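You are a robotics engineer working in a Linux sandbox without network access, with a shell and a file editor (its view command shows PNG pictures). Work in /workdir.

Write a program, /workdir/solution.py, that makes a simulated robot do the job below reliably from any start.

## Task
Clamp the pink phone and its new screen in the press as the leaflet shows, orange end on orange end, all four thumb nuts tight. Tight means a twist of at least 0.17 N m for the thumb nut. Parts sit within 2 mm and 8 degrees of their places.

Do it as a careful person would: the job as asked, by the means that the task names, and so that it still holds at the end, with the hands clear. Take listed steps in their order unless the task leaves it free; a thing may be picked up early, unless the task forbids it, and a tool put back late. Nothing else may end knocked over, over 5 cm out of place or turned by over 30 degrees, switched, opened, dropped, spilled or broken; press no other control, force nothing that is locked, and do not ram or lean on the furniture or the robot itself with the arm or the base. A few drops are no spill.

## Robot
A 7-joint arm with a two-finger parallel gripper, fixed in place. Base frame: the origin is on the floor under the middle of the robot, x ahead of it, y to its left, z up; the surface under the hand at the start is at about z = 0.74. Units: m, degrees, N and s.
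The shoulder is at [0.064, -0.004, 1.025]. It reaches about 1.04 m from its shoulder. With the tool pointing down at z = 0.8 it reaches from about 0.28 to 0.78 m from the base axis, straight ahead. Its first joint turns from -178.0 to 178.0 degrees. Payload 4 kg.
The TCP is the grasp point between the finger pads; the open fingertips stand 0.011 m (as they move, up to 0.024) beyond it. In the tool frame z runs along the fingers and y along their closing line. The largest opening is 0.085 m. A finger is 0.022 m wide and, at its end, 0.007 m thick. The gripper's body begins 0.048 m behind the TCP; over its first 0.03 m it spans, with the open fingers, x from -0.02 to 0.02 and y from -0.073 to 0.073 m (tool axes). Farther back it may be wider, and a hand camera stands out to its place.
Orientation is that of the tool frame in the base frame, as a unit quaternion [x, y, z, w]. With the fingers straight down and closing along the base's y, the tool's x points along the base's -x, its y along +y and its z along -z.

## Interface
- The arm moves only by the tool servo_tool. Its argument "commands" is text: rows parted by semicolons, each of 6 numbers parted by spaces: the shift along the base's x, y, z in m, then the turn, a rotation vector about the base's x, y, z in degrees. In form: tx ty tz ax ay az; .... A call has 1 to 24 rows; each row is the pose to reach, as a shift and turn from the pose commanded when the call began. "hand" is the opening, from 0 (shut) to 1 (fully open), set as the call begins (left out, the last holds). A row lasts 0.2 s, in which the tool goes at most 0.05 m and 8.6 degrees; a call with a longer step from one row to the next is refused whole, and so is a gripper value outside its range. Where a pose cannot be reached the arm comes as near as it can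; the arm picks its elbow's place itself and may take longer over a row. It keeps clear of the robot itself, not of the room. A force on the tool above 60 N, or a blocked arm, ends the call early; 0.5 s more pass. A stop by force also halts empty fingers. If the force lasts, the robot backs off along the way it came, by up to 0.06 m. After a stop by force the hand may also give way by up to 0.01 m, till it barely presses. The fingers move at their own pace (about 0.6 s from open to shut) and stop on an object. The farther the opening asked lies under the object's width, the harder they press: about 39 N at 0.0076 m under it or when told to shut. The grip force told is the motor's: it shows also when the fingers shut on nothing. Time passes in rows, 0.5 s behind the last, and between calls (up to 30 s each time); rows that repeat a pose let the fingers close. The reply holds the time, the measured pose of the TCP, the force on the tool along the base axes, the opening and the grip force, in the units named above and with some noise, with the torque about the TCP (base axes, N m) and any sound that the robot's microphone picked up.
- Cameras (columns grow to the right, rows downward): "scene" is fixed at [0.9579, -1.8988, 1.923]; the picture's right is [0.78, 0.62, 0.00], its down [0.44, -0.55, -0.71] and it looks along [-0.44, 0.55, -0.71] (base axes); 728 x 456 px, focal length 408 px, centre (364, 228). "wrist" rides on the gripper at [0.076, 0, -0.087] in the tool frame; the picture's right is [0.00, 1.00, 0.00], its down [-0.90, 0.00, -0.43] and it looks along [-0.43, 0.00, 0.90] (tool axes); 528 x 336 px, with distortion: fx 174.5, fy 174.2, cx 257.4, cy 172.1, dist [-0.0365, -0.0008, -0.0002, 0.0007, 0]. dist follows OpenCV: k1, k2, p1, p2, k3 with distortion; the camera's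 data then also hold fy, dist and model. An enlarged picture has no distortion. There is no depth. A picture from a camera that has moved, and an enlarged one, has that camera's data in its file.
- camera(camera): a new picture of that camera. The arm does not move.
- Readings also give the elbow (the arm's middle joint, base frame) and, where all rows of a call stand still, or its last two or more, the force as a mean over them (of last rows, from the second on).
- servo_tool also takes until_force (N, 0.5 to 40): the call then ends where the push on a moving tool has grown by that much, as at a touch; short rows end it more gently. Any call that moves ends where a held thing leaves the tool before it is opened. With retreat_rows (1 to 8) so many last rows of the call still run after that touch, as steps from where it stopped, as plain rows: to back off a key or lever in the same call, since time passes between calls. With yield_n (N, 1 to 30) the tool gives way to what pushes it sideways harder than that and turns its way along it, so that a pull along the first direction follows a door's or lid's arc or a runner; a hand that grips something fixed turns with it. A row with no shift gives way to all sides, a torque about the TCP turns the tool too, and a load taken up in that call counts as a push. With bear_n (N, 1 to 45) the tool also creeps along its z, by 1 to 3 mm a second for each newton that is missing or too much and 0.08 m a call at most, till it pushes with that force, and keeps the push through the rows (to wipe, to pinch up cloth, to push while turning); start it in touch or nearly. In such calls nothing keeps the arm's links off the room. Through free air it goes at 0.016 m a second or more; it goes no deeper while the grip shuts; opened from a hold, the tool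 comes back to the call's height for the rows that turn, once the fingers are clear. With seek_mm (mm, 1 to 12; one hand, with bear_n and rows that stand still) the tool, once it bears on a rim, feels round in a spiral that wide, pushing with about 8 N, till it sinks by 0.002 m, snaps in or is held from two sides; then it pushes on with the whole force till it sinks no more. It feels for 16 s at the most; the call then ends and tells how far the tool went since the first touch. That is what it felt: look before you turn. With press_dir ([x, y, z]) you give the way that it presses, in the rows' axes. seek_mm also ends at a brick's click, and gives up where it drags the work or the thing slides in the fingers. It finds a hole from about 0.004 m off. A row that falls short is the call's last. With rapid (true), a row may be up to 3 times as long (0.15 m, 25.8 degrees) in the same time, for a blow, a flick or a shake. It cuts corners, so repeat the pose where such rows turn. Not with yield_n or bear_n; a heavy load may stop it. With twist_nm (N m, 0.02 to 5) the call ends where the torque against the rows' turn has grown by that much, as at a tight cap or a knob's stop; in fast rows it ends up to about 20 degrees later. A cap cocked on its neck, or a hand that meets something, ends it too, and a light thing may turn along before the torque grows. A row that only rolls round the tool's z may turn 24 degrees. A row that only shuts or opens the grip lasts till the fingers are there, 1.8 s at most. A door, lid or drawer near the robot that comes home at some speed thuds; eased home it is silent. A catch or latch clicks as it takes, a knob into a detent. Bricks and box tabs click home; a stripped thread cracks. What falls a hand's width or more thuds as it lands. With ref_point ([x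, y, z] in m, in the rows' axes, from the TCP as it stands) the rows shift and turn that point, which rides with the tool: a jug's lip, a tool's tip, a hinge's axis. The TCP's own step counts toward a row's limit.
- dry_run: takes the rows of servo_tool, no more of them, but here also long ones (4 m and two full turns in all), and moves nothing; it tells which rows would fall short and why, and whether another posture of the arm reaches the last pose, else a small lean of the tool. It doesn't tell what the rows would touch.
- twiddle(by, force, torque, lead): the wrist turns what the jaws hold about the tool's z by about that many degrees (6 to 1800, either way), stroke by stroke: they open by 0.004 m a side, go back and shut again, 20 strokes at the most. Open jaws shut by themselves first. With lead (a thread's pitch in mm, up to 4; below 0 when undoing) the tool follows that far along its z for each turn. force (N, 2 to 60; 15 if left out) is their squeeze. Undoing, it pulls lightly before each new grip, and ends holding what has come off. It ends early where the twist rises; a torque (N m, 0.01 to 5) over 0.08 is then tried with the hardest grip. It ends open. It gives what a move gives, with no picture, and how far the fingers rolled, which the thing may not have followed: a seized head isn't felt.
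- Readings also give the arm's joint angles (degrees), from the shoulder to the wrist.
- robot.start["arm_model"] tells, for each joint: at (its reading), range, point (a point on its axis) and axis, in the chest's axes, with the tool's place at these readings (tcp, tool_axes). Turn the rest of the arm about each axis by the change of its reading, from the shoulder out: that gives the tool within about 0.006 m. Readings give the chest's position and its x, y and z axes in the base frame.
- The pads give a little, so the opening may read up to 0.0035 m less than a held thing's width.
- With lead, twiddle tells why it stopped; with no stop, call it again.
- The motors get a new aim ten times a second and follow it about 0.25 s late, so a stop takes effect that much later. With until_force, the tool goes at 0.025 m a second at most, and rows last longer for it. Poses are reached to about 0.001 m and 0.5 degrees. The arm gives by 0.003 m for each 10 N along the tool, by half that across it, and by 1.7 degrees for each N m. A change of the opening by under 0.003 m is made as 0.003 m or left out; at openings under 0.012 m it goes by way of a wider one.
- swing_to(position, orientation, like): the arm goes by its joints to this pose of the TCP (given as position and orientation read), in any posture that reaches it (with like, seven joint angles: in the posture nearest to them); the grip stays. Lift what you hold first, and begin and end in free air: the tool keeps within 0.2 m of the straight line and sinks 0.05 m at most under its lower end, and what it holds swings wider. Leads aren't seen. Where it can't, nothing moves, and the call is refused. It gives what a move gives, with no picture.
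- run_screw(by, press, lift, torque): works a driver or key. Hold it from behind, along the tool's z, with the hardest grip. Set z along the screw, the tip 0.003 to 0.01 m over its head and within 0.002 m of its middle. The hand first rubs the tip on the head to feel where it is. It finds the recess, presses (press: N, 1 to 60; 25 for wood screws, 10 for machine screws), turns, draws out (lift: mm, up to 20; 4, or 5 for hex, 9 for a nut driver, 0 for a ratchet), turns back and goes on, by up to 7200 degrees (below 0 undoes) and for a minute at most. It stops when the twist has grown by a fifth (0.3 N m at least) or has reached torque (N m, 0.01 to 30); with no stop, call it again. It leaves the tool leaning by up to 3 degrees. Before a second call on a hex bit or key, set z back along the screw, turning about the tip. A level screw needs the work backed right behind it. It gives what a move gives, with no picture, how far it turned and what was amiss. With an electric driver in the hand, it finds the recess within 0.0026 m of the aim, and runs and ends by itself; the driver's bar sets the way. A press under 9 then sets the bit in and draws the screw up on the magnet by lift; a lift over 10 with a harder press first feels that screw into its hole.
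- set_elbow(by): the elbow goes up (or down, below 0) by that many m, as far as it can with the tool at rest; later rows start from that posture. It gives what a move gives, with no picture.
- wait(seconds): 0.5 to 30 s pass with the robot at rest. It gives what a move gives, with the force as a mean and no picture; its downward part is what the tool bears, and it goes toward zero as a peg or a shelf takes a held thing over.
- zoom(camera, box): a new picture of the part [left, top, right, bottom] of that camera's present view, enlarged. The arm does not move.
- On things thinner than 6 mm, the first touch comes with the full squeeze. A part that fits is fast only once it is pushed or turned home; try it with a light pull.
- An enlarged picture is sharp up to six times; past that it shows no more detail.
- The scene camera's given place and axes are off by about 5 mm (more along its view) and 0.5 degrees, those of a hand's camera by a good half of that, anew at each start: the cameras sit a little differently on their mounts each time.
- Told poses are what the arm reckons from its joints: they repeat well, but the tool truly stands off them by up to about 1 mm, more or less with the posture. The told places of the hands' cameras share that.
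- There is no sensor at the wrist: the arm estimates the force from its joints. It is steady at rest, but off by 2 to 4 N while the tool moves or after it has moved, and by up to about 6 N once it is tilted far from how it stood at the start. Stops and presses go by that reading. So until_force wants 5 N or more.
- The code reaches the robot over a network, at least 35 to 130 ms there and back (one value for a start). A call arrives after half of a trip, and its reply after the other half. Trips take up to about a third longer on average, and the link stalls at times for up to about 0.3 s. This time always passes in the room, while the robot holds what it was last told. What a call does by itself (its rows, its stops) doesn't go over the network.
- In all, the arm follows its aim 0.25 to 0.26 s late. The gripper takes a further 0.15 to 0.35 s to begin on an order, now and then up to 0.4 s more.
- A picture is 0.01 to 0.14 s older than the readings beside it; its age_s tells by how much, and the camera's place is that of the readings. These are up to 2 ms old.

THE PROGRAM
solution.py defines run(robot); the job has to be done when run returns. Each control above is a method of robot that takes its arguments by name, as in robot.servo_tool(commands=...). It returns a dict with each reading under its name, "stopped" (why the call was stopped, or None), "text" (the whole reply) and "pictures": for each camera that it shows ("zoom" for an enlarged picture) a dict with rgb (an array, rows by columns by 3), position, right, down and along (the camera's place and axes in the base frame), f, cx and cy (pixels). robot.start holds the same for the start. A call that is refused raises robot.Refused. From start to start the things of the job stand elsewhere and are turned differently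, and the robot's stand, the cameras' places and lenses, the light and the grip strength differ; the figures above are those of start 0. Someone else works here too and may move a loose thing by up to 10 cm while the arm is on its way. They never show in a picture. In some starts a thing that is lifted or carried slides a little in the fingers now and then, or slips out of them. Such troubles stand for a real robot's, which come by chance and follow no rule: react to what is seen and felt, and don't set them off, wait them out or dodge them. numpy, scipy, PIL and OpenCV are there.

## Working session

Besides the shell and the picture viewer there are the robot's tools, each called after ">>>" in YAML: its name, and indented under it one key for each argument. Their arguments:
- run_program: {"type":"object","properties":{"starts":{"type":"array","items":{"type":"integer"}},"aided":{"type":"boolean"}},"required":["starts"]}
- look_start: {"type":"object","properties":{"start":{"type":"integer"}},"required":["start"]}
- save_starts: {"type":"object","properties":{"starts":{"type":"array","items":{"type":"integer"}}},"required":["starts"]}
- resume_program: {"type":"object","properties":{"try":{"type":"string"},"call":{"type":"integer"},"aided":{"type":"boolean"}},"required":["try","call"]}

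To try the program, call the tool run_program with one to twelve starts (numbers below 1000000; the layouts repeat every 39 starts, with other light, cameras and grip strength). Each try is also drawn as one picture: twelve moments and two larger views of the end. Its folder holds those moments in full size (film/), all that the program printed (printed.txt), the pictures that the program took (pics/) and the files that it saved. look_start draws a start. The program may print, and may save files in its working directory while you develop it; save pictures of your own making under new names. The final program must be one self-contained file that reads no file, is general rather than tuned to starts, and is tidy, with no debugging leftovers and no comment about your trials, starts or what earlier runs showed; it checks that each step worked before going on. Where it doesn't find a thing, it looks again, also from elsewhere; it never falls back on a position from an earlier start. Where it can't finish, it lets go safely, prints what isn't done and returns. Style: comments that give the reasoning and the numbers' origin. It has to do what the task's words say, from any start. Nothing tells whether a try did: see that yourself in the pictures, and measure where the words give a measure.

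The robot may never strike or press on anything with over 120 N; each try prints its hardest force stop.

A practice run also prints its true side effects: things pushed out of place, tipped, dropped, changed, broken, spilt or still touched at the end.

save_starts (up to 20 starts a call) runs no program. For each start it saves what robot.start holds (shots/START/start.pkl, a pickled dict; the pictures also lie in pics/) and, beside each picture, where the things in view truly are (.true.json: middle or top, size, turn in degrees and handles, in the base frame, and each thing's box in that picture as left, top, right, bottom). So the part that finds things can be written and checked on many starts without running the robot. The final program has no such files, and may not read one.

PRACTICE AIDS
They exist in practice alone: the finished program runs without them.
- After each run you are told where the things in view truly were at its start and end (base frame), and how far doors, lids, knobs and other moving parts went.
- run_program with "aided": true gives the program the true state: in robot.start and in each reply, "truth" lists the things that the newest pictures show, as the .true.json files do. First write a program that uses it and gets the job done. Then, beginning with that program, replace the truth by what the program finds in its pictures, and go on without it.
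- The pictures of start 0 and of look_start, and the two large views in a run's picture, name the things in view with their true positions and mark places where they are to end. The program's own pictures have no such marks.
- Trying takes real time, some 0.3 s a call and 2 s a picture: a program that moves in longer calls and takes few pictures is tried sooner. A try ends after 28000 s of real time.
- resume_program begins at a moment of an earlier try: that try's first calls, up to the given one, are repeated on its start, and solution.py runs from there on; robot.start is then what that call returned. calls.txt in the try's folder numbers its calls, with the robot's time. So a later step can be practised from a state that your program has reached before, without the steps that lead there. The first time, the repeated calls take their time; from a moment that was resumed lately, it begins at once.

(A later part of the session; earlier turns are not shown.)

```bash
cd /workdir && cat src/0_head.py src/a_geometry.py src/b_kit.py
```

```text
"""Clamps a phone and its new screen in the screen press, step by step as its leaflet shows.

Every part is found by fitting its shape to the wrist camera's pictures: first in a survey of the
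bench, then from close by before the grasp, again in the fingers over its seat and once more when
it has been let go. Lengths are in mm and angles in degrees; poses are 4 x 4 matrices.
"""
from copy import copy
from functools import lru_cache

import cv2
import numpy as np
from scipy.spatial.transform import Rotation

X, Y, Z = np.eye(3)


# ---------------------------------------------------------------- poses

def frame(rotation=np.eye(3), place=(0, 0, 0)):
    pose = np.eye(4)
    pose[:3, :3], pose[:3, 3] = rotation, place
    return pose


def turn(vector):
    return Rotation.from_rotvec(vector, degrees=True).as_matrix()


def rotvec(rotation):
    return Rotation.from_matrix(rotation).as_rotvec(degrees=True)


def flat(x=0., y=0., z=0., yaw=0.):
    return frame(turn(yaw * Z), (x, y, z))


def shifted(pose, by):
    return frame(pose[:3, :3], pose[:3, 3] + by)


def inverse(pose):
    return frame(pose[:3, :3].T, -pose[:3, :3].T @ pose[:3, 3])


def carry(pose, points):
    return np.asarray(points, float) @ pose[:3, :3].T + pose[:3, 3]


def norm(vectors):
    return np.linalg.norm(vectors, axis=-1)


def unit(vectors):
    return vectors / np.maximum(norm(vectors), 1e-9)[..., None]


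def arc(cosine):
    return np.degrees(np.arccos(np.clip(cosine, -1, 1)))


def bearing(vector):
    return np.degrees(np.arctan2(vector[..., 1], vector[..., 0]))


def grid(xs, ys=(0,), zs=(0,)):
    return np.stack(np.meshgrid(xs, ys, zs, indexing='ij'), -1).reshape(-1, 3).astype(float)


def span(half, step):
    """Evenly spaced values over -half..half, with 0 among them."""
    return np.arange(-round(half / step), round(half / step) + 1) * step


# ---------------------------------------------------------------- shapes

def outline(hx, hy, radius=0., at=(0, 0)):
    """Anticlockwise rounded rectangle; a circle where the radius equals both half sizes."""
    points = []
    for quarter, corner in enumerate(((1, 1), (-1, 1), (-1, -1), (1, -1))):
        angle = np.radians(90 * quarter + np.linspace(0, 90, 9))
        points.append(np.multiply(corner, (hx - radius, hy - radius))
                      + radius * np.c_[np.cos(angle), np.sin(angle)])
    points = np.vstack(points)
    return points[norm(points - np.roll(points, 1, 0)) > 1e-6] + at


def circle(radius, at=(0, 0)):
    return outline(radius, radius, radius, at)


def loft(step, *levels):
    """Samples along the edges of a body drawn through (outline, z) levels.

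    A row holds a point, the edge's direction, the normals of the two faces that meet
    there and the length it stands for.
    """
    rings = np.array([np.c_[line, np.full(len(line), z)] for line, z in levels])
    along, rise = np.roll(rings, -1, 1) - rings, np.diff(rings, axis=0)
    walls = unit(np.cross(along[:-1], rise))
    cap = np.broadcast_to(Z, (1,) + rings.shape[1:])
    edges = np.concatenate([
        np.concatenate([rings, along, np.concatenate([-cap, walls]), np.concatenate([walls, cap])], 2),
        np.concatenate([rings[:-1], rise, walls, np.roll(walls, 1, 1)], 2)]).reshape(-1, 12)
    rows = []
    for edge in edges:
        length = norm(edge[3:6])
        count = int(np.ceil(length / step))
        rows += [np.r_[edge[:3] + edge[3:6] * (k + .5) / count, edge[3:6] / length, edge[6:], length / count]
                 for k in range(count)]
    return np.array(rows)


class Shape:
    """A body as rounded boxes (x, y, z, half sizes, corner radius) and as the edges it shows."""

    def __init__(self, boxes, edges=()):
        self.boxes = np.array(boxes, float)
        self.radius = (norm(self.boxes[:, :3]) + norm(self.boxes[:, 3:6])).max()
        if len(edges):
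            self.edges = np.vstack(edges)
            self.sharp = (self.edges[:, 6:9] * self.edges[:, 9:12]).sum(1) < .85

    def distance(self, points):
        """Signed distance of points from the body, below 0 inside."""
        least = np.inf
        for box in self.boxes:
            beyond = np.abs(points - box[:3]) - box[3:6]
            x, y = beyond[..., 0] + box[6], beyond[..., 1] + box[6]
            side = np.hypot(np.maximum(x, 0), np.maximum(y, 0)) + np.minimum(np.maximum(x, y), 0) - box[6]
            z = beyond[..., 2]
            least = np.minimum(least, np.hypot(np.maximum(side, 0), np.maximum(z, 0))
                               + np.minimum(np.maximum(side, z), 0))
        return least

    def skin(self, step):
        """Points over the body's surface, about `step` apart."""
        points = []
        for box in self.boxes:
            cube = grid(*(np.linspace(-1, 1, 1 + int(np.ceil(2 * half / step))) for half in box[3:6]))
            cube = cube[np.abs(cube).max(1) == 1] * box[3:6]
            over = np.maximum(np.abs(cube[:, :2]) - box[3:5] + box[6], 0)
            cube[:, :2] -= np.sign(cube[:, :2]) * unit(over) * np.maximum(norm(over) - box[6], 0)[:, None]
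            points.append(cube + box[:3])
        return np.vstack(points)

    def seen_from(self, eye):
        """Points, directions and weights of the edges that show from `eye`.

        A fold between two faces in view counts half, as both may be lit alike, and less where
        one is seen edge-on, as it then falls together with the outline.
        """
        ray = unit(eye - self.edges[:, :3])
        first, second = ((self.edges[:, k:k + 3] * ray).sum(1) for k in (6, 9))
        fold = self.sharp * np.clip(2.5 * np.minimum(first, second), 0, .5)
        weight = self.edges[:, 12] * np.maximum((first > 0) != (second > 0), fold)
        edges, ray, weight = self.edges[weight > 0], ray[weight > 0], weight[weight > 0]
        steps = np.arange(1.5, min(self.radius, 50) + 2, 3)[:, None, None]
        clear = self.distance(edges[:, :3] + steps * ray).min(0) > -.3
        return edges[clear, :3], edges[clear, 3:6], weight[clear]


def mark(line, z, worth=1., step=2.):
    """Edges of a hole's rim or a coloured patch on the top (z > 0) or the underside of a body."""
    edges = loft(step, (line, z), (line, z + 1))
    edges = edges[edges[:, 2] == z]
    edges[:, 6:9], edges[:, 9:12], edges[:, 12] = Z, -Z, edges[:, 12] * worth
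    return edges


def prism(hx, hy, radius, height, holes=(), patches=(), step=2.):
    """A hole is short but tells a round part's lean better than its outline does, so it counts double."""
    line, z = outline(hx, hy, radius), height / 2
    return Shape([(0, 0, 0, hx, hy, z, radius)],
                 [loft(step, (line, -z), (line, z))] + [mark(hole, end, 2) for hole in holes for end in (z, -z)]
                 + [mark(patch, z, step=step) for patch in patches])


# ---------------------------------------------------------------- the kit
# Sizes were measured by fitting these shapes to pictures of the kit from many sides.
# A part's origin is its middle. The press's is the middle of its base's top face, with x
# along it to the robot's right and y away from the robot.

CORNERS = ((1, 1), (-1, 1), (-1, -1), (1, -1))
BASE_HEIGHT, PAD_HEIGHT, STUD_TIP = 14., 5., 49.4
STUDS = [np.multiply(corner, (36., 47.)) for corner in CORNERS]
PEGS = [np.multiply(corner, (69.4, 36.4)) for corner in CORNERS]
BOARD_HEIGHT, RISER_HEIGHT = 5., 12.  # green boards, and the strips on them that hold up the long parts


def press_shape():
    boxes = [(0, 0, -7, 86, 62, 7, 6.7), (0, 0, 2.5, 51, 25, 2.5, 4.5)]
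    base, pad = outline(86, 62, 6.7), outline(51, 25, 4.5)
    edges = [loft(4, (base, -BASE_HEIGHT), (base, 0)), loft(4, (pad, 0), (pad, PAD_HEIGHT))]
    edges[0] = edges[0][edges[0][:, 2] == 0]  # the foot is lost in the base's own shadow
    for stud, peg in zip(STUDS, PEGS):
        boxes += [(*stud, 12.35, 6, 6, 12.35, 6), (*stud, 24.5, 3, 3, 24.5, 3), (*peg, 4.2, 3.4, 3.4, 4.2, 0)]
        edges += [loft(4, (circle(6, stud), 0), (circle(6, stud), 24.7)),
                  loft(4, (circle(3, stud), 24.7), (circle(3, stud), 48.4), (circle(2, stud), STUD_TIP)),
                  loft(3, (outline(3.4, 3.4, at=peg), 0), (outline(3.4, 3.4, at=peg), 8.6),
                       (outline(2.4, 2.4, at=peg), 9.6))]
    return Shape(boxes, edges)


def block_shape():
    def ell(notch):
        return np.array([(11.5, 11.5), (-11.5, 11.5), (-11.5, notch), (notch, notch), (notch, -11.5), (11.5, -11.5)])

    hole = outline(3.7, 3.7, at=(4.5, 4.5))
    return Shape([(5.5, 0, 0, 6, 11.5, 9.5, 0), (0, 5.5, 0, 11.5, 6, 9.5, 0)],
                 [loft(2, (ell(-2.5), -9.5), (ell(-2.5), 7.5), (ell(-.5), 9.5)), mark(hole, 9.5), mark(hole, -9.5)])


def nut_shape():
    """A wheel 24 x 10 mm on a collar 4 mm high."""
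    wheel, collar, hole = circle(12), circle(6), circle(3.2)
    return Shape([(0, 0, 2, 12, 12, 5, 12), (0, 0, -5, 6, 6, 2, 6)],
                 [loft(2, (wheel, -3), (wheel, 7)), loft(2, (collar, -7), (collar, -3)), mark(hole, 7, 2), mark(hole, -7, 2)])


PRESS = press_shape()
LEAFLET_DEPTH, LEAFLET_HEIGHT = 193., 265.  # a leaflet is the sloping face of a wedge


class Kind:
    """One sort of part.

    paint: (colour, points) pairs by which it is told from other things.
    bite: how far above its underside the fingertips should end.
    spin: the turn about its z after which it counts as the same (0: any).
    """

    def __init__(self, name, shape, size, paint, bite, spin):
        self.name, self.shape, self.paint, self.bite, self.spin = name, shape, paint, bite, spin
        self.size = np.array(size, float)
        self.long = size[0] > 50
        self.skin = shape.skin(6)


def on_circle(radius, z):
    return np.c_[circle(radius), np.full(32, z)]


def slab(height, *patches):
    return prism(62, 29, 7, height, patches=patches, step=4)


BLOCK = Kind('corner block', block_shape(), (23, 23, 19),
             [('white', np.vstack([grid((-9, -6, -3), (2, 6, 9.5), [9.5]), grid((2, 6, 9.5), (-9, -6, -3), [9.5])]))],
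             bite=4, spin=360)
PHONE = Kind('phone', slab(7, outline(58.3, 25.3, 3.5)), (124, 58, 7),
             [('pink', grid(span(50, 10), (-27.2, 27.2), [3.5])), ('orange', grid((47, 53), span(9, 3), [3.5]))],
             bite=-1, spin=360)
SCREEN = Kind('screen', slab(2.6), (124, 58, 2.6),
              [('black', grid(np.arange(-56, 44, 8), span(24, 8), [1.3])),
               ('orange', grid((51.5, 57.5), span(9, 3), [1.3]))],
              bite=-3, spin=360)
PLATE = Kind('pressure plate', slab(10), (124, 58, 10),
             [('bare', grid(span(54, 6), span(22, 5.5), [5])), ('bare', grid((-53, -50, 50, 53), span(9, 3), [5]))],
             bite=1, spin=180)
BAR = Kind('clamp bar', prism(58, 9, 2, 8, [circle(3.4, (x, 0)) for x in (-47, 47)], step=3), (116, 18, 8),
           [('red', grid(span(40, 5), (-5, 0, 5), [4]))], bite=1.5, spin=180)
BUFFER = Kind('buffer', prism(8, 8, 8, 10, [circle(3.3)]), (16, 16, 10), [('yellow', on_circle(5.7, 5))], bite=2, spin=0)
NUT = Kind('thumb nut', nut_shape(), (24, 24, 14), [('black', on_circle(7.5, 7))], bite=2.5, spin=0)


# ---------------------------------------------------------------- the hand

def fingertip(opening):
    """How far the tips stand beyond the TCP: 11 mm when open, 24 mm shut, on links 57.5 mm long."""
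    return np.sqrt(57.5 ** 2 - (opening / 2 - 5.5) ** 2) - 33


def finger_shape(opening):
    """Pads (22 mm wide, 7 mm thick), the thicker links behind them and the knuckles."""
    tip, gap = fingertip(opening), opening / 2
    return Shape([box for side in (1, -1) for box in (
        (0, side * (gap + 3.75), tip - 19, 11, 3.75, 19, 0),
        (0, side * (gap + 10), tip - 28, 8, 4, 19, 0),
        (0, side * (gap + 15), tip - 47, 14, 12, 13, 0),
        (0, side * (gap + 16), (tip - 128) / 2, 20, 15, (tip + 28) / 2, 0))])


# The gripper's body, the wrist behind it and the camera on its bracket, taken generously.
HAND_BODY = Shape([(0, 0, -63, 20, 40, 15, 0), (0, 0, -200, 48, 48, 122, 48), (70, 0, -105, 28, 35, 24, 0)]).skin(20)
```

```bash
cd /workdir && cat src/e_arm.py src/f_bench.py
```

```text
# ---------------------------------------------------------------- the arm
# Lengths are those of the arm's model; the camera's mount is as its data give it.

SHOULDER = np.array([60., 0., 1025.])
UPPER_ARM, FOREARM, WRIST_TO_TCP, FULL_OPENING = 420.8, 314.3, 309.5, 85.
MOUNT = frame(np.array([[0, 1, 0], [-.9026, 0, -.4305], [-.4305, 0, .9026]]).T, (76, 0, -87))
DOWN = np.diag([-1., 1., -1.])


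class Mishap(Exception):
    """A step went wrong, and can be tried afresh."""


class Unfinished(Exception):
    """The job cannot go on."""


def wrist(poses):
    """From the shoulder to the wrist."""
    return poses[..., :3, 3] - WRIST_TO_TCP * poses[..., :3, 2] - SHOULDER


def attitude(heading, lean=np.zeros(3)):
    """The tool pointing down with the camera behind it as seen along `heading`, then leant."""
    return turn(lean) @ turn(heading * Z) @ DOWN


def split(pose):
    """Heading and lean of a tool pose, the heading counted so that it never passes the last joint's stop."""
    lean = unit(np.cross(Z, -pose[:3, 2])) * arc(-pose[2, 2])
    side = bearing(wrist(pose))
    return side + (bearing(turn(-lean) @ -pose[:3, 0]) - side) % 360, lean


def line(start, goal, step=45.):
    """Poses on the straight way to the goal, within the 50 mm and 8.6 degrees that a row may take."""
    (heading, lean), (last_heading, last_lean) = split(start), split(goal)
    shift = goal[:3, 3] - start[:3, 3]
    count = 1 + int(max(norm(shift) / step, (abs(last_heading - heading) + norm(last_lean - lean)) / 8))
    return [frame(attitude(heading + t * (last_heading - heading), lean + t * (last_lean - lean)), start[:3, 3] + t * shift)
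            for t in np.arange(1, count + 1) / count]


def forearm(poses):
    """The forearm's direction with the elbow straight above the line from shoulder to wrist."""
    stretch, out = norm(wrist(poses))[..., None], unit(wrist(poses))
    cosine = np.clip((FOREARM ** 2 + stretch ** 2 - UPPER_ARM ** 2) / (2 * FOREARM * stretch), -1, 1)
    return out * cosine - unit(Z - out * out[..., 2:]) * np.sqrt(1 - cosine ** 2)


def strain(poses):
    """A cost for the arm's posture: near 0 where it is easy, 10 at the limits and infinite beyond.

    The elbow's range allows a stretch of 243 to 735 mm, the wrist bends by 117 degrees and rolls by
    175; the limits here leave room for an elbow that is not quite upright.
    """
    stretch, left = norm(wrist(poses)), unit(np.cross(Z, wrist(poses)))
    along, fingers = forearm(poses), poses[..., :3, 2]
    hinge = np.cross(along, fingers)
    hinge = unit(hinge * np.sign((hinge * left).sum(-1))[..., None] + .1 * left)
    roll, bend = arc(-(hinge * poses[..., :3, 1]).sum(-1)), arc((along * fingers).sum(-1))
    excess = np.max([(stretch - 700) / 26, (300 - stretch) / 35, (roll - 120) / 38, (bend - 98) / 12], axis=0)
    return np.where(excess < 1, 10 * np.maximum(excess, 0) ** 2 + roll / 90, np.inf)


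class Arm:
    """The robot's controls in mm and poses. Rows count from the measured pose, so errors do not add up."""

    def __init__(self, robot):
        self.robot, self.lens = robot, Lens()
        self.note(robot.start)

    def note(self, reply):
        """Takes in a reply and returns why the call was stopped, if it was."""
        self.reply = reply
        self.pose = frame(Rotation.from_quat(reply['orientation']).as_matrix(), np.multiply(reply['position'], 1000))
        self.opening, self.squeeze = 1000 * reply['grip_width'], reply['gripper_force']
        return reply['stopped']

    def follow(self, poses, **options):
        rows = [np.r_[(pose[:3, 3] - self.pose[:3, 3]) / 1000, rotvec(pose[:3, :3] @ self.pose[:3, :3].T)] for pose in poses]
        commands = ';'.join(' '.join(f'{value:.5f}' for value in row) for row in rows)
        return self.note(self.robot.servo_tool(commands=commands, **options))

    def move(self, *goals, **options):
        """Goes through free air, 20 rows to a call so that no call turns by 180 degrees."""
        goals, misses = list(goals), 0
        while goals:
            rows = []
            while goals and len(rows) < 20:
                rows += line(rows[-1] if rows else self.pose, goals[0])
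                if len(rows) <= 20:
                    goals.pop(0)
            rows = rows[:20]
            stopped = self.follow(rows + rows[-1:] * (not goals), **options)
            if stopped:
                raise Mishap(stopped)
            # An arm that began under load ends off by as much as it gave; a second go makes that good.
            if norm(rows[-1][:3, 3] - self.pose[:3, 3]) > (25 if goals else 2):
                goals, misses = goals or rows[-1:], misses + 1
                if misses > 2:
                    raise Mishap('the arm fell short')

    def feel(self, goal, force=7, slow=np.inf, pace=1.2, **options):
        """Goes straight to the goal or to a touch; returns how far short it ended, along the way.

        The last `slow` mm go at `pace` mm a row. A stop acts 0.25 s late and the arm gives
        3 mm for 10 N, so 1.2 mm a row adds some 5 N to the touch.
        """
        way = goal[:3, 3] - self.pose[:3, 3]
        near = shifted(goal, -unit(way) * min(slow, norm(way)))
        rows = line(self.pose, near, 20)
        rows += line(near, goal, max(pace, min(slow, norm(way)) / (23 - len(rows))))
        self.follow(rows, until_force=force, **options)
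        return (goal[:3, 3] - self.pose[:3, 3]) @ unit(way)

    def grip(self, opening):
        self.follow([self.pose], hand=np.clip(opening / FULL_OPENING, 0, 1))

    def swing(self, goal):
        """Goes by the joints into the posture with the elbow up and the forearm unrolled."""
        side = bearing(wrist(goal))
        like = [side, 20, 0, 80, 0, 80, split(goal)[0] - side - 180]
        self.note(self.robot.swing_to(position=(goal[:3, 3] / 1000).tolist(), like=[float(angle) for angle in like],
                                      orientation=Rotation.from_matrix(goal[:3, :3]).as_quat().tolist()))

    def raise_elbow(self):
        """The elbow wanders sideways on long ways, which eats up the wrist's range."""
        highest = (SHOULDER + wrist(self.pose) - FOREARM * forearm(self.pose))[2]
        sag = highest - 1000 * self.reply['elbow'][2]
        if sag > 15:
            self.note(self.robot.set_elbow(by=float(sag / 1000)))

    def look(self, point, half):
        """An enlarged picture that shows `half` mm and more round the point (6 times at most: no more detail)."""
        local = carry(inverse(self.pose @ MOUNT), point)
        reach = np.clip(half / local[2] * 174.5, 28, 168) * np.array([528 / 336, 1])
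        middle = np.clip(local[:2] / local[2] * 174.5 + (257.4, 172.1), reach, (528, 336) - reach)
        reply = self.robot.zoom(camera='wrist', box=[round(edge) for edge in np.r_[middle - reach, middle + reach]])
        return View(reply['pictures']['zoom'], self.pose, self.opening, self.lens)


# ---------------------------------------------------------------- planning

PLAY = 9.  # the fingers come down and let go this much wider than the part
HOVER = 55.  # how far back along its axis the tool stands for the last look before a grasp
RESTAGE = 70.  # cost of having to put a part down and take it anew, in degrees of lean


class Part:
    def __init__(self, kind, pose, likeness=1., tumbled=False):
        self.kind, self.pose, self.likeness, self.tumbled = kind, pose, likeness, tumbled

    @property
    def place(self):
        return self.pose[:3, 3]


class Seat:
    """Where a part belongs on the press, and over how many mm of its way down it is guided."""

    def __init__(self, kind, x, y, bottom, yaw, guided):
        self.kind, self.pose, self.guided = kind, flat(x, y, bottom + kind.size[2] / 2, yaw), guided


def cheapest(costs, *extras):
    """The least of costs[k] plus extra(k) for all extras, and its k (None if all are infinite).

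    The extras are dear, so they are worked out only as long as k can still win by 1 or more.
    """
    least, choice = np.inf, None
    for k in np.argsort(costs):
        total = costs[k]
        if total >= least - 1:
            break
        for extra in extras:
            total += extra(k) if total < least else 0
        if total < least:
            least, choice = total, k
    return least, choice


def closeness(gap):
    """A cost for passing something by this gap: slight from 6 mm on, as places are good to 1 or 2 mm."""
    return 60 * np.exp(-gap / 2) if gap > .5 else np.inf


@lru_cache(None)
def hand_points(opening):
    fingers = finger_shape(opening).boxes
    return np.vstack([Shape(fingers[[0, 1, 2, 4, 5, 6]]).skin(6), Shape(fingers[[3, 7]]).skin(15), HAND_BODY])


@lru_cache(None)
def grasps(kind):
    """Ways to take a part: the tool's poses in its frame as it comes, the same once the pads have
    squared the part up, and their costs. The pads always close on its sides, never on top and bottom."""
    depth = kind.size[2] / 2 - kind.bite
    if kind.long:
        angles, offsets = grid((0, 180), span(30, 5), span(12, 4)), grid(span(24, 12), (0, 1.5, 3))
    else:
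        angles = grid(range(0, 360, 90 if kind.spin else 15), np.r_[-15:16:5, 20:341:10], span(20, 10))
        offsets = grid([0], np.arange(0, depth + 1.6, 2))
    angles, (shift, lift, _) = np.repeat(angles, len(offsets), 0), np.tile(offsets, (len(angles), 1)).T
    back = fingertip(kind.size[1]) - depth + lift
    coming, squared = np.tile(np.eye(4), (2, len(angles), 1, 1))
    for poses, rolled in ((coming, 1), (squared, 0)):
        poses[:, :3, :3] = Rotation.from_euler('ZYX', angles * (1, 1, rolled), degrees=True).as_matrix() @ DOWN
        poses[:, :3, 3] = shift[:, None] * X - back[:, None] * poses[:, :3, 2]
    return coming, squared, arc(-squared[:, 2, 2]) + 3 * abs(angles[:, 2]) + abs(shift) / 2 + 30 * lift / kind.size[2]


class Bench:
    """What is known to lie where, and the poses and ways that keep the hand clear of it."""

    def __init__(self, press):
        self.press, self.loose, self.seated = press, [], []
        # Till they are seen, leaflets are taken to stand all along the back, nearer than any can.
        self.leaflets = [(900, press @ flat(0, 135, -BASE_HEIGHT))]
        self.leaflets_seen = []
        self.mats = np.empty((0, 3))  # plain, free places on the green boards
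        self.risers = []  # (width, pose) of the undersides of long parts that have been taken away
        self.floor = 36.  # the least height of a way: it clears a block that lies on a board

    @property
    def table(self):
        return self.press[2, 3] - BASE_HEIGHT

    def built(self):
        """The press and the parts on it, as (shape, pose)."""
        return [(PRESS, self.press)] + [(seat.kind.shape, self.press @ seat.pose) for seat in self.seated]

    def gap(self, points, but=None):
        """The least distance of the points from anything that stands on the bench (15 mm at most)."""
        solids = self.built() + [(part.kind.shape, part.pose) for part in self.loose if part is not but]
        points, least = np.reshape(points, (-1, 3)), 15.
        for half, foot in self.leaflets:
            shape, pose = leaflet_body(half, foot)
            least = min(least, shape.distance(carry(inverse(pose), points)).min() - 5)
        points = points[points[:, 2] < self.table + 100]
        for shape, pose in solids:
            near = points[norm(points - pose[:3, 3]) < shape.radius + least]
            if len(near):
                least = min(least, shape.distance(carry(inverse(pose), near)).min())
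        return least

    def hand_cost(self, tool, opening, but=None):
        """The cost of how near the hand comes to things on its way along its axis to this pose."""
        points = hand_points(round(opening))
        return closeness(self.gap([carry(tool @ flat(z=-back), points) for back in (0, 20, HOVER)], but))

    def route(self, start, goal, points):
        """The lowest clear way for a hand with these points: up, across (round a leaflet if need be), down.

        It keeps low so that a part that slips out does not fall far.
        """
        back = self.press[:3, 1]
        for needed, rise, _ in grid((8, 3), (0, 16, 38, 64, 100, 160, 250)):
            floor = self.table + self.floor + rise
            first, last = (shifted(end, Z * max(0, floor - carry(end, points)[:, 2].min())) for end in (start, goal))
            detour = [shifted(end, -back * max(0, (end[:3, 3] - self.press[:3, 3]) @ back)) for end in (first, last)]
            for corners in ([first, last], [first, *detour, last]):
                poses = [first] + [pose for ends in zip(corners, corners[1:]) for pose in line(*ends, 12)]
                if norm(wrist(np.array(poses))).max() < 734 and all(
                        self.gap([carry(pose, points) for pose in poses[k:k + 6]]) > needed for k in range(0, len(poses), 6)):
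                    return corners + [goal]
        raise Mishap('no clear way')

    def vantage(self, point, distance, slant, now, heading=None):
        """A pose from which the camera sees the point `slant` degrees inward of the fingers' direction."""
        side = bearing(point - SHOULDER)
        outward = np.cross(turn(side * Z) @ X, Z)
        poses, costs = [], []
        for way in side + 180 + span(135, 15) if heading is None else [heading]:
            for lean in range(-20, 56, 5):
                rotation = attitude(way, lean * outward)
                ray = rotation @ turn(-slant * Y) @ Z
                for farther in (1, 1.25, 1.5):
                    poses.append(frame(rotation, point - farther * distance * ray - rotation @ MOUNT[:3, 3]))
                    costs.append(arc(-ray[2]) + abs(lean) / 3 + 60 * (farther - 1) + arc(-turn(way * Z)[:, 0] @ now[:3, 0]) / 20)

        def hidden(k):
            sight = np.linspace(point, (poses[k] @ MOUNT)[:3, 3], 30)
            return 40 * (self.gap(sight[sight[:, 2] > self.table + 75]) < 3)

        _, k = cheapest(costs + strain(np.array(poses)), hidden,
                        lambda k: closeness(self.gap(carry(poses[k], hand_points(60))) - 4))
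        if k is None:
            raise Mishap('no place to look from')
        return poses[k]

    def seating(self, seats, grasp, now=None):
        """The best (cost, seat, tool pose) for a part that the tool holds at `grasp`, its pose in the part's frame."""
        kind = seats[0].kind
        if kind is NUT and (arc(-grasp[2, 2]) > 4 or norm((grasp @ flat(z=20))[:2, 3]) > 1.5):
            return np.inf, None, None  # it is to be turned about the tool's axis
        turns = [flat(yaw=yaw) for yaw in range(0, 360, kind.spin or 15)]
        options = [(seat, self.press @ seat.pose @ way @ grasp) for seat in seats for way in turns]
        tools = np.array([tool for _, tool in options])
        lean = arc(-tools[:, 2, 2])
        costs = np.where(lean < 32, strain(tools), np.inf)
        if now is not None:
            costs += arc(tools[:, :3, 0] @ now[:3, 0]) / 10
        cost, k = cheapest(costs, lambda k: self.hand_cost(shifted(tools[k], 2.5 * Z), kind.size[1] + PLAY) / 4)
        return (cost, *options[k]) if k is not None else (cost, None, None)

    def grasping(self, part, seats, view, now):
        """The best way to take the part, as the tool's pose and its pose in the part's frame once it holds."""
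        coming, squared, costs = grasps(part.kind)
        tools, width = part.pose @ coming, part.kind.size[1]
        lean = arc(-tools[:, 2, 2])
        costs = np.where(lean < 56, costs + lean / 4 + arc(tools[:, :3, 0] @ now[:3, 0]) / 30, np.inf)
        costs += np.maximum(strain(tools), strain(tools @ flat(z=-HOVER)))
        tips = np.vstack([grid(span(12, 3), side * (gap / 2 + np.array([0, 4, 8.5])), [fingertip(gap)])
                          for side in (1, -1) for gap in (width + 3, width + PLAY)])
        clutter, known = view.clutter(carry(part.pose, part.kind.skin + 3 * unit(part.kind.skin))), {}

        def afterwards(k):
            key = (squared[k] if part.kind.spin else squared[k, 2]).round(3).tobytes()
            if key not in known:
                known[key] = min(self.seating(seats, squared[k])[0], RESTAGE)
            return known[key]

        def ground(k):
            """Fingertips should neither reach into the table or a board nor come down where the picture is not plain."""
            points = carry(tools[k], tips)
            under = np.c_[points[:, :2], np.full(len(points), self.table + BOARD_HEIGHT)]
            depth = (self.table + BOARD_HEIGHT * view.read(view.colour('green'), under) - points[:, 2]).max()
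            if carry(tools[k], HAND_BODY)[:, 2].min() < self.table + 15:
                return np.inf
            return 25 * max(0, depth + .8) + 60 * view.read(clutter, under).mean()

        _, k = cheapest(costs, afterwards, ground, lambda k: self.hand_cost(tools[k], width + PLAY, part))
        if k is None:
            raise Mishap(f'no way to take the {part.kind.name}')
        return tools[k], squared[k]

    def resting(self, kind, grasp, now):
        """Where to put down a held part so that it can be taken better, as its pose.

        A long part goes back on a riser. A small one goes on a free place of a board: upright if
        the grasp allows it, else on its side, which is half way there.
        """
        if kind.long:
            poses = [riser @ flat(z=kind.size[2] / 2, yaw=yaw) for width, riser in self.risers for yaw in (0, 180)
                     if width == kind.size[1]]
        else:
            closing, poses = unit(grasp[:3, 1] * (1, 1, 0)), []
            mats = self.mats[np.argsort(norm(self.mats - self.press[:3, 3]))[:400:8]]
            for tilt, yaw, _ in grid((0, -90, 90), range(0, 360, 30)):
                rotation = turn(yaw * Z) @ turn(tilt * closing)
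                poses += [frame(rotation, mat - Z * (kind.skin @ rotation.T)[:, 2].min()) for mat in mats]
        poses = np.reshape(poses, (-1, 4, 4))
        tools, room = poses @ grasp, kind.shape.radius + 22
        upright = np.array([frame(attitude(bearing(pose[:3, 3] - SHOULDER) + 180), pose[:3, 3] + HOVER * Z) for pose in poses])
        lean = arc(-tools[:, 2, 2])
        costs = np.where(lean < 56, arc(poses[:, 2, 2]) + lean / 4 + norm(poses[:, :3, 3] - now[:3, 3]) / 50, np.inf)
        _, k = cheapest(costs + strain(tools) + strain(upright.reshape(-1, 4, 4)),
                        lambda k: closeness(carry(tools[k], HAND_BODY)[:, 2].min() - self.table - 15),
                        lambda k: closeness(self.gap(poses[k][:3, 3] + on_circle(1, 0) * np.linspace(0, room, 4)[:, None, None])
                                            if not kind.long else self.gap(carry(poses[k], kind.skin))),
                        lambda k: self.hand_cost(tools[k], kind.size[1] + PLAY))
        if k is None:
            raise Mishap(f'no place to put the {kind.name} down')
        return poses[k]
```

```bash
cd /workdir && cat src/g_job.py src/z_debug.py
```

```text
# ---------------------------------------------------------------- the job
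# The leaflet's steps in its order. Heights are those of the undersides over the base: the pad,
# then each layer on the last. The orange ends point along x; the nuts go on crosswise.

STEPS = (
    [Seat(BLOCK, 64.9 * x, 31.9 * y, 0, 90 * k, guided=9.6) for k, (x, y) in enumerate(CORNERS)],
    [Seat(PHONE, 0, 0, 5, 0, guided=14)],
    [Seat(SCREEN, 0, 0, 12, 0, guided=7)],
    [Seat(PLATE, 0, 0, 14.6, 0, guided=4.4)],
    [Seat(BAR, x, 0, 24.7, 90, guided=24.7) for x in (-36, 36)],
    [Seat(BUFFER, *stud, 32.7, 0, guided=16.7) for stud in STUDS],
    *([Seat(NUT, *STUDS[k], 43, 0, guided=6.4)] for k in (0, 2, 1, 3)))
SEATS = [seat for step in STEPS for seat in step]
TABLE = 740.  # roughly; the press is then felt for
TWIST = .24  # N m: 0.17 is asked, and the wrist only estimates it


class Job:
    def __init__(self, robot):
        self.arm, self.bench = Arm(robot), None
        self.held, self.grasp = None, None  # the kind in the fingers, and the tool's pose in that part's frame
        self.unchecked = None  # the seat that has just had its part
        self.strays = []  # (place, tumbled): a part has left this place and is to be looked for round it

    def missing(self):
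        return [seat for seat in SEATS if not self.bench or seat not in self.bench.seated]

    # ---- getting about

    def travel(self, goal, opening=None):
        arm, options = self.arm, {}
        points = hand_points(round(max(arm.opening, opening or 0)))
        if self.held:
            points = np.vstack([points, carry(inverse(self.grasp), self.held.skin)])
        way = self.bench.route(arm.pose, goal, points)
        if opening:  # the fingers move only once they are clear of what they have let go
            arm.move(way.pop(0))
            options['hand'] = opening / FULL_OPENING
        arm.move(*way, **options)
        arm.raise_elbow()

    def look(self, point, half):
        view = self.arm.look(point, half)
        for leaflet in self.bench.leaflets_seen:
            view.hide(leaflet_corners(*leaflet))
        return view

    def visit(self, point, distance, slant, half, heading=None, opening=None):
        self.travel(self.bench.vantage(point, distance, slant, self.arm.pose, heading), opening)
        return self.look(point, half)

    # ---- finding the work

    def find_press(self):
        """Looks about from where the hand starts, high over the bench and the leaflets."""
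        arm = self.arm
        side = bearing(arm.pose[:3, 3] - SHOULDER)
        out = turn(side * Z) @ X
        place = SHOULDER + 420 * out + 55 * Z
        arm.swing(frame(attitude(side + 180), place))
        for roll, lean in ((0, 10 * np.cross(out, Z)), (0, 35 * np.cross(out, Z)), (-60, 30 * out), (60, -30 * out)):
            arm.move(frame(attitude(side + 180 + roll, lean), place))
            press = spot_press(arm.look((arm.pose @ MOUNT @ flat(z=400))[:3, 3], 400), TABLE)
            if press is not None:
                self.bench = Bench(press)
                return
        raise Mishap('the press is not in sight')

    def measure_press(self):
        """Fixes the press's pose and the camera's error together, from five sides and a touch on its pad."""
        arm, bench = self.arm, self.bench
        bench.floor += 250
        view = self.visit(bench.press[:3, 3], 330, 12, 150, bearing(bench.press[:3, 0]) + 270)
        bench.floor -= 250
        press = spot_press(view, bench.table)
        if press is None:
            raise Mishap('the press is not where it seemed')
        bench.press, yaw = press, bearing(press[:3, 0])
        grey = np.median(view.read(view.rgb, carry(press, grid(span(90, 6), (-75, -55, 55, 75)))), axis=0)
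        arm.lens.white = (grey / grey.mean()).astype(np.float32)
        views = [self.visit(press[:3, 3], *((280, -5) if way % 90 else (200, 20)), 85, yaw + way) for way in range(180, 361, 45)]
        press = search(views[2], PRESS, [press @ flat(yaw=by) for by in span(4, 2)], grid(span(12, 2), span(12, 2)), 2)[0]
        pad = frame(attitude(yaw + 360), press[:3, 3] + (PAD_HEIGHT + fingertip(0)) * Z)
        self.travel(shifted(pad, 25 * Z), opening=.01)
        if arm.feel(shifted(pad, -20 * Z), force=6, pace=2) < 2:
            raise Mishap('the pad was not felt')
        arm.move(shifted(arm.pose, 6 * Z))
        arm.feel(shifted(arm.pose, -9 * Z), force=6, pace=.5)
        press[2, 3] = arm.pose[2, 3] - fingertip(0) - PAD_HEIGHT + .35  # the soft pad gives by that much
        found = fit(views, PRESS, press, (10, 10, .1, .3, .3, 3), (6, 5, 4, 3, 2, 1.5, 1, 1, .7, .7), calibrate=True)
        if found.support < .45:
            arm.lens.error = np.eye(4)
            raise Mishap('the press does not match its pictures')
        bench.press = flat(*found.pose[:3, 3], bearing(found.pose[:3, 0]))

    def survey(self, wider=False):
        """Pictures of the bench round the press; the last looks past the right edge of its leaflet."""
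        bench = self.bench
        tiles = [(-170, 60), (-170, -125), (60, -125), (60, 60), (280, -125), (280, 60), (330, 230)]
        if wider:
            tiles = [(-190, 150), (-190, -40), (-60, -200), (170, -200), (170, -30), (380, -30), (280, 260)]
        views = [self.visit(carry(bench.press, (*tile, -BASE_HEIGHT)), 380, 12, 190 if wider else 150,
                            bearing(bench.press[:3, 0]) + 270, opening=40) for tile in tiles]
        if not bench.leaflets_seen:
            leaflets = spot_leaflets(views, bench.press)
            bench.leaflets_seen = leaflets
            bench.leaflets = leaflets or bench.leaflets
            for view in views:
                for leaflet in leaflets:
                    view.hide(leaflet_corners(*leaflet))
        bench.mats = np.vstack([spot_mats(view, bench.table) for view in views])
        bench.loose = []
        self.take_stock(views, {seat.kind for seat in self.missing()}, wider)

    def take_stock(self, views, kinds, tumbled):
        """Adds what the views show of these kinds to the loose parts, the likeliest first."""
        bench = self.bench
        for kind in kinds:
            seen = []
            for view in views:
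                view = view.without([carry(bench.press @ seat.pose, seat.kind.skin) for seat in bench.seated
                                     if seat.kind is kind or kind.long and seat.kind.long])
                seen += spot(view, kind, bench.table, tumbled)
            for likeness, pose in sorted(seen, key=lambda sighting: -sighting[0]):
                rivals = [part for part in bench.loose if part.kind is kind]
                if all(norm((part.place - pose[:3, 3])[:2]) > .8 * kind.size[1] for part in rivals):
                    bench.loose.append(Part(kind, pose, likeness, tumbled))
            # There are only so many of each: the rest are look-alikes.
            count = sum(seat.kind is kind for seat in self.missing())
            for part in sorted((part for part in bench.loose if part.kind is kind), key=lambda part: -part.likeness)[count:]:
                bench.loose.remove(part)

    def choose(self, kind):
        """The next part of this kind. One that has strayed is looked for first, as it may be in the way."""
        bench = self.bench
        while self.strays:
            place, tumbled = self.strays.pop()
            self.take_stock([self.visit(np.r_[place[:2], bench.table], 330, 5, 150, opening=40)], [kind], tumbled)
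        for wider in (False, True, None):
            parts = [part for part in bench.loose if part.kind is kind]
            if parts:
                return max(parts, key=lambda part: part.likeness + part.tumbled)
            if wider is not None:
                self.survey(wider)
        raise Mishap(f'no {kind.name} is in sight')

    # ---- taking a part

    def locate(self, part, views):
        """Fits the part to close pictures; it has strayed if the newest does not show it there."""
        kind, table = part.kind, self.bench.table
        found = close_fit(views, kind, part.pose, part.tumbled)
        if found.support < .5 or fit(views[-1:], kind.shape, found.pose, [.3] * 6, [.7]).support < .45:
            self.bench.loose.remove(part)
            self.strays.append((part.place, part.tumbled))
            raise Mishap(f'the {kind.name} is not where it was')
        pose = found.pose
        if kind is BUFFER and pose[2, 2] < 0:  # it is the same either way up
            pose = pose @ frame(turn(180 * X))
        # What lies flat lies on a known level, which is surer than the pictures' depth.
        levels = table + kind.size[2] / 2 + np.array([0, BOARD_HEIGHT] + [RISER_HEIGHT] * kind.long)
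        level = levels[np.abs(levels - pose[2, 3]).argmin()]
        if arc(pose[2, 2]) < (10 if len(views) == 1 else 3.5) and abs(level - pose[2, 3]) < 2.6:
            pose = flat(*pose[:2, 3], level, bearing(pose[:3, 0]))
            pose = fit(views, kind.shape, pose, (2, 2, .01, .01, .01, 2), (1.5, 1, .7, .5)).pose
        part.pose = pose

    def take(self, part, seats):
        """Looks from above, then from where the hand will come down, and grips."""
        arm, bench, kind = self.arm, self.bench, part.kind
        width, radius = kind.size[1], kind.shape.radius
        views = [self.visit(part.place, 200, 0, max(45, radius + 15), opening=width + PLAY)]
        self.locate(part, views)
        tool, grasp = bench.grasping(part, seats, views[0], arm.pose)
        for _ in range(3):
            self.travel(tool @ flat(z=-HOVER))
            views[1:] = [self.look(part.place, radius + 12)]
            self.locate(part, views)
            tool, grasp = bench.grasping(part, seats, views[0], arm.pose)
            if norm(rotvec(tool[:3, :3] @ arm.pose[:3, :3].T)) < 20:
                break
        self.travel(tool @ flat(z=-HOVER))
        short = arm.feel(tool, force=8, slow=kind.size[2] + 5, pace=2)
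        if short > 1:  # a fingertip has met something: grip just above it, if enough of the part is left
            arm.move(arm.pose @ flat(z=-1.5))
        error = (inverse(tool) @ arm.pose)[:3, 3]
        if short < kind.size[2] - kind.bite - 4:
            arm.grip(width - 4)  # 4 mm under the width presses with some 19 N
        if arm.squeeze < 8 or abs(arm.opening - width) > 3.5:
            arm.grip(width + PLAY)
            arm.move(tool @ flat(z=-HOVER))
            part.tumbled = True
            raise Mishap(f'the fingers missed the {kind.name}')
        bench.loose.remove(part)
        if kind.long and abs(part.place[2] - kind.size[2] / 2 - bench.table - RISER_HEIGHT) < .5:
            bench.risers.append((width, part.pose @ flat(z=-kind.size[2] / 2)))
        self.held, self.grasp = kind, grasp @ flat(error[0], 0, error[2])

    def check_grasp(self):
        """Measures how the part lies in the fingers: it may have slid along the pads or swung between them."""
        arm, kind = self.arm, self.held
        expected, axes = arm.pose @ inverse(self.grasp), arm.pose[:3, :3]
        view = arm.look(expected[:3, 3], kind.shape.radius + 8)
        kept = fit([view], kind.shape, expected, (1.5, .5, .3, .5, 1, 1), (1.5, 1, .7, .5), axes=axes)
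        poses = [frame(turn(swing * axes[:, 1]) @ expected[:3, :3], expected[:3, 3]) for swing in span(30, 2 if kind.long else 5)]
        guesses = search(view, kind.shape, poses, grid(span(12, 1), [0], range(-4, 13)) @ axes.T, 1)
        slid = settle([view], kind, guesses, (2, .5, 2, .5, 4, 1), axes=axes, reaches=(1.5, 1, .7, .5))
        found = slid if slid.support > kept.support + .2 else kept
        if found.support < .4:
            raise Mishap(f'the {kind.name} cannot be made out in the fingers')
        self.grasp = inverse(found.pose) @ arm.pose

    def let_go(self):
        kind, self.held = self.held, None
        self.arm.grip(kind.size[1] + PLAY)

    def put_down(self):
        arm, bench, kind = self.arm, self.bench, self.held
        pose = bench.resting(kind, self.grasp, arm.pose)
        tool = pose @ self.grasp
        self.travel(shifted(tool, 20 * Z))
        arm.feel(shifted(tool, -8 * Z), force=6)
        self.let_go()
        arm.move(arm.pose @ flat(z=-30))
        bench.loose.append(Part(kind, pose, tumbled=True))

    # ---- setting a part in

    def check_press(self, seat):
        """Finds the press anew from the posture that is to set the part in, as the arm's error depends on it."""
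        arm, bench = self.arm, self.bench
        view = self.look((bench.press @ seat.pose)[:3, 3] * .6 + bench.press[:3, 3] * .4, 80)
        others = bench.built()[1:] + [(self.held.shape, arm.pose @ inverse(self.grasp))]
        found = fit([view], PRESS, bench.press, (1, 1, .2, .01, .01, .3), (2, 1.2, .8, .7), others)
        if found.support < .35:
            raise Mishap('the press cannot be made out')
        return found.pose

    def deliver(self, seats):
        """Sets the held part on one of the seats and returns which."""
        arm, bench = self.arm, self.bench
        for _ in range(3):
            _, seat, tool = bench.seating(seats, self.grasp, arm.pose)
            if seat is None:
                break
            self.travel(shifted(tool, (seat.guided + 12) * Z))
            self.check_grasp()
            press = self.check_press(seat)
            _, seat, tool = bench.seating([seat], self.grasp, arm.pose)
            if seat is None:
                break
            tool = press @ inverse(bench.press) @ tool
            if self.set_in(seat, tool):
                return seat
            arm.move(shifted(tool, (seat.guided + 12) * Z))
        kind = self.held
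        self.put_down()
        raise Mishap(f'the {kind.name} has to be taken anew')

    def set_in(self, seat, tool):
        """Lowers the part on its seat; tells whether it went in."""
        arm = self.arm
        arm.move(shifted(tool, (seat.guided + 8) * Z))
        beyond = shifted(tool, -1.5 * Z)
        short = arm.feel(beyond) - 1.5
        if seat.kind is NUT:
            return short < seat.guided + 2
        if short > seat.guided - 2.5:  # it stands on the rim
            arm.follow([arm.pose] * 2, bear_n=10, seek_mm=4)
            short = arm.pose[2, 3] - tool[2, 3]
        if 1.5 < short < seat.guided - 1:  # it is in but rubs: push on from where it has been led to
            arm.feel(shifted(arm.pose, -(short + 1.5) * Z), force=12)
            short = arm.pose[2, 3] - tool[2, 3]
        return short < .45 * seat.guided

    def tighten(self, seat):
        """Turns the nut between the fingers down its stud (1 mm pitch) till the twist has risen."""
        arm = self.arm
        self.held = None
        for _ in range(5):
            stopped = arm.note(arm.robot.twiddle(by=900, lead=1, torque=TWIST))
            if stopped:
                return 'rose to the torque' in stopped
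        return False

    def sits(self, seat):
        """Draws back and looks whether the part lies on its seat."""
        arm, bench, pose = self.arm, self.bench, self.bench.press @ seat.pose
        arm.move(shifted(arm.pose, 45 * Z))
        view = self.look(pose[:3, 3], seat.kind.shape.radius + 12)
        found = fit([view], seat.kind.shape, pose, (.5, .5, 2, 1, 1, 1), (2, 1.2, .7, .7), bench.built())
        return found.support > .45 and norm(found.pose[:3, 3] - pose[:3, 3]) < 1.8

    def mount(self, seats):
        """Brings a part to one of the seats. After a mishap it goes on from how things then stand."""
        arm, bench, kind = self.arm, self.bench, seats[0].kind
        if self.held and arm.squeeze < 5:
            print(f'The {kind.name} has slipped out.')
            self.strays.append(((arm.pose @ inverse(self.grasp))[:3, 3], True))
            self.let_go()
        if not self.unchecked:
            if not self.held:
                self.take(self.choose(kind), seats)
            self.unchecked = self.deliver(seats)
            if kind is not NUT:
                self.let_go()
        seat = self.unchecked
        done = (kind is not NUT or self.tighten(seat)) and self.sits(seat)
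        self.unchecked = None
        if not done:
            bench.loose.append(Part(kind, bench.press @ seat.pose, tumbled=True))
            raise Mishap(f'the {kind.name} is not on its seat')
        bench.seated.append(seat)

    # ---- the whole

    def persist(self, action, *arguments, tries=3):
        for _ in range(tries):
            try:
                return action(*arguments)
            except (Mishap, self.arm.robot.Refused) as mishap:
                print(f'Trying again: {mishap}.')
        raise Unfinished

    def work(self):
        self.persist(lambda: (self.find_press(), self.measure_press()))
        self.persist(self.survey)
        for step in STEPS:
            for _ in step:
                self.persist(self.mount, [seat for seat in step if seat in self.missing()], tries=8)

    def leave(self):
        """Puts down what is held and takes the hand clear."""
        if self.held and self.arm.squeeze > 5:
            self.put_down()
        self.arm.move(shifted(self.arm.pose, 60 * Z))


def run(robot):
    job = Job(robot)
    try:
        job.work()
    except Unfinished:
        print('Not done:', ', '.join(seat.kind.name for seat in job.missing()))
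    job.leave()


# ================================================================ DEV ONLY
import pickle, time, traceback
np.set_printoptions(precision=2, suppress=True, linewidth=200)
class Spy:
    def __init__(s, robot):
        s.r = robot; s.start = robot.start; s.Refused = robot.Refused; s.log = [('start', {}, robot.start)]; s.truth = []; s.n = 0
    def __getattr__(s, name):
        def call(**kw):
            s.n += 1
            try: o = getattr(s.r, name)(**kw)
            except s.Refused as e:
                s.log.append((name, kw, str(e))); D('REFUSED', name, str(e)[:200]); raise
            s.log.append((name, kw, o))
            if name == 'zoom': s.truth = o.get('truth') or []
            if o.get('stopped') and 'as much as was asked' not in o['stopped']: D('  stopped', name, o['stopped'][:150])
            for l in o.get('text', '').split('\n'):
                if 'sound' in l or 'heard' in l: D('  SOUND', l[:100])
            return o
        return call
LINES = []
SPY = None
def D(*a):
    t = '[%d] ' % SPY.n + ' '.join(('%.2f' % x if isinstance(x, (float, np.floating)) else str(x)) for x in a); LINES.append(t)
    if type(SPY.r).__name__ == 'Fake': _print(t)
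_print = print
def print(*a):
    D('!!', *a)
NAMES = {'corner block': BLOCK, 'thumb nut': NUT, 'spring buffer': BUFFER, 'clamp bar': BAR, 'open pink phone': PHONE, 'new glass screen': SCREEN, 'pressure plate': PLATE}
def versus(kind, pose, axes=np.eye(3)):
    ts = [t for t in SPY.truth if NAMES.get(t['name']) is kind]
    if not ts: return ''
    t = min(ts, key=lambda t: norm(np.array(t['centre']) * 1000 - pose[:3, 3]))
    return 'err %s tilt %.0f/%s' % (((pose[:3, 3] - np.array(t['centre']) * 1000) @ axes).round(1), arc(pose[2, 2]), t['tilt'])
def wrap(cls, name, after):
    f = getattr(cls, name)
    def g(*a, **k):
        r = f(*a, **k); after(r, *a, **k); return r
    setattr(cls, name, g)
FITS = []
_fit = fit
def fit(*a, **k):
    r = _fit(*a, **k); FITS.append(r); return r
_settle = settle
SETTLED = []
def settle(*a, **k):
    n = len(FITS); r = _settle(*a, **k); del FITS[n:]; SETTLED.append(r); return r
wrap(Job, 'measure_press', lambda r, j: D('press', j.bench.press[:3, 3], bearing(j.bench.press[:3, 0]), 'support', FITS[-1].support, 'lens', j.arm.lens.error[:3, 3], j.arm.lens.white))
wrap(Job, 'take_stock', lambda r, j, *a: D('stock', [(p.kind.name[-5:], int(100 * p.likeness), *carry(inverse(j.bench.press), p.place)[:2].round().astype(int).tolist()) for p in j.bench.loose if p.kind in a[1]].__repr__().replace(' ', '').replace(chr(39), ''), 'mats', len(j.bench.mats),
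     'leaf', [carry(inverse(j.bench.press) @ f, [[-h, 0, 0], [h, 0, 0]])[:, :2].round().astype(int).ravel().tolist() for h, f in j.bench.leaflets]))
wrap(Job, 'locate', lambda r, j, p, v: D(' locate', p.kind.name, len(v), SETTLED[-1].support, 'raw z', SETTLED[-1].pose[2, 3] - p.pose[2, 3], 'tilt', arc(SETTLED[-1].pose[2, 2]), versus(p.kind, p.pose)))
wrap(Job, 'take', lambda r, j, p, s: D(' took', p.kind.name, 'lean %.0f' % arc(-j.arm.pose[2, 2]), 'pitch %.0f' % arc(-j.grasp[2, 2]), inverse(j.grasp)[:3, 3], j.arm.opening, j.arm.squeeze, np.round(j.arm.reply['joint angles']).astype(int)))
_cg = Job.check_grasp
def cg(j):
    g = j.grasp
    try: _cg(j)
    finally:
        e = j.arm.pose @ inverse(g); A = j.arm.pose[:3, :3]
        f = lambda r: '%s %s %.2f %.0f' % ((r.pose[:3, 3] - e[:3, 3]) @ A, (rotvec(r.pose[:3, :3] @ e[:3, :3].T) @ A).round(1), r.support, r.score) if r.pose is not None else None
        D(' hand kept', f(FITS[-1]), '| slid', f(SETTLED[-1]), versus(j.held, j.arm.pose @ inverse(j.grasp), A))
Job.check_grasp = cg
_cp = Job.check_press
def cp(j, s):
    try: return _cp(j, s)
    finally:
        r = FITS[-1]; D(' press', (inverse(j.bench.press) @ r.pose)[:3, 3], bearing(r.pose[:3, 0]) - bearing(j.bench.press[:3, 0]), r.support)
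Job.check_press = cp
wrap(Job, 'set_in', lambda r, j, s, t: D(' set_in', r, (j.arm.pose[:3, 3] - t[:3, 3]), rotvec(j.arm.pose[:3, :3] @ t[:3, :3].T), 'F', j.arm.reply['contact_force']))
wrap(Job, 'sits', lambda r, j, s: D(' SITS', s.kind.name, r, FITS[-1].support, FITS[-1].pose[:3, 3] - (j.bench.press @ s.pose)[:3, 3], versus(s.kind, j.bench.press @ s.pose)))
wrap(Arm, 'note', lambda r, a, o: D('  twiddle', o['fingers rolled'], o['strokes'], a.pose[:3, 3], o['contact_force']) if 'strokes' in o else None)
_run = run
def run(robot):
    global SPY
    SPY = Spy(robot); t0 = time.process_time()
    try: _run(SPY)
    except Exception: print(traceback.format_exc()[-900:])
    finally:
        if type(robot).__name__ != 'Fake':
            open('dev.txt', 'w').write('\n'.join(LINES) + '\n'); pickle.dump(SPY.log, open('log.pkl', 'wb'))
        _print('cpu %.0f' % (time.process_time() - t0), 'mishaps', sum('!!' in l for l in LINES), [l[:60] for l in LINES if 'Not done' in l or 'Traceback' in l])
```

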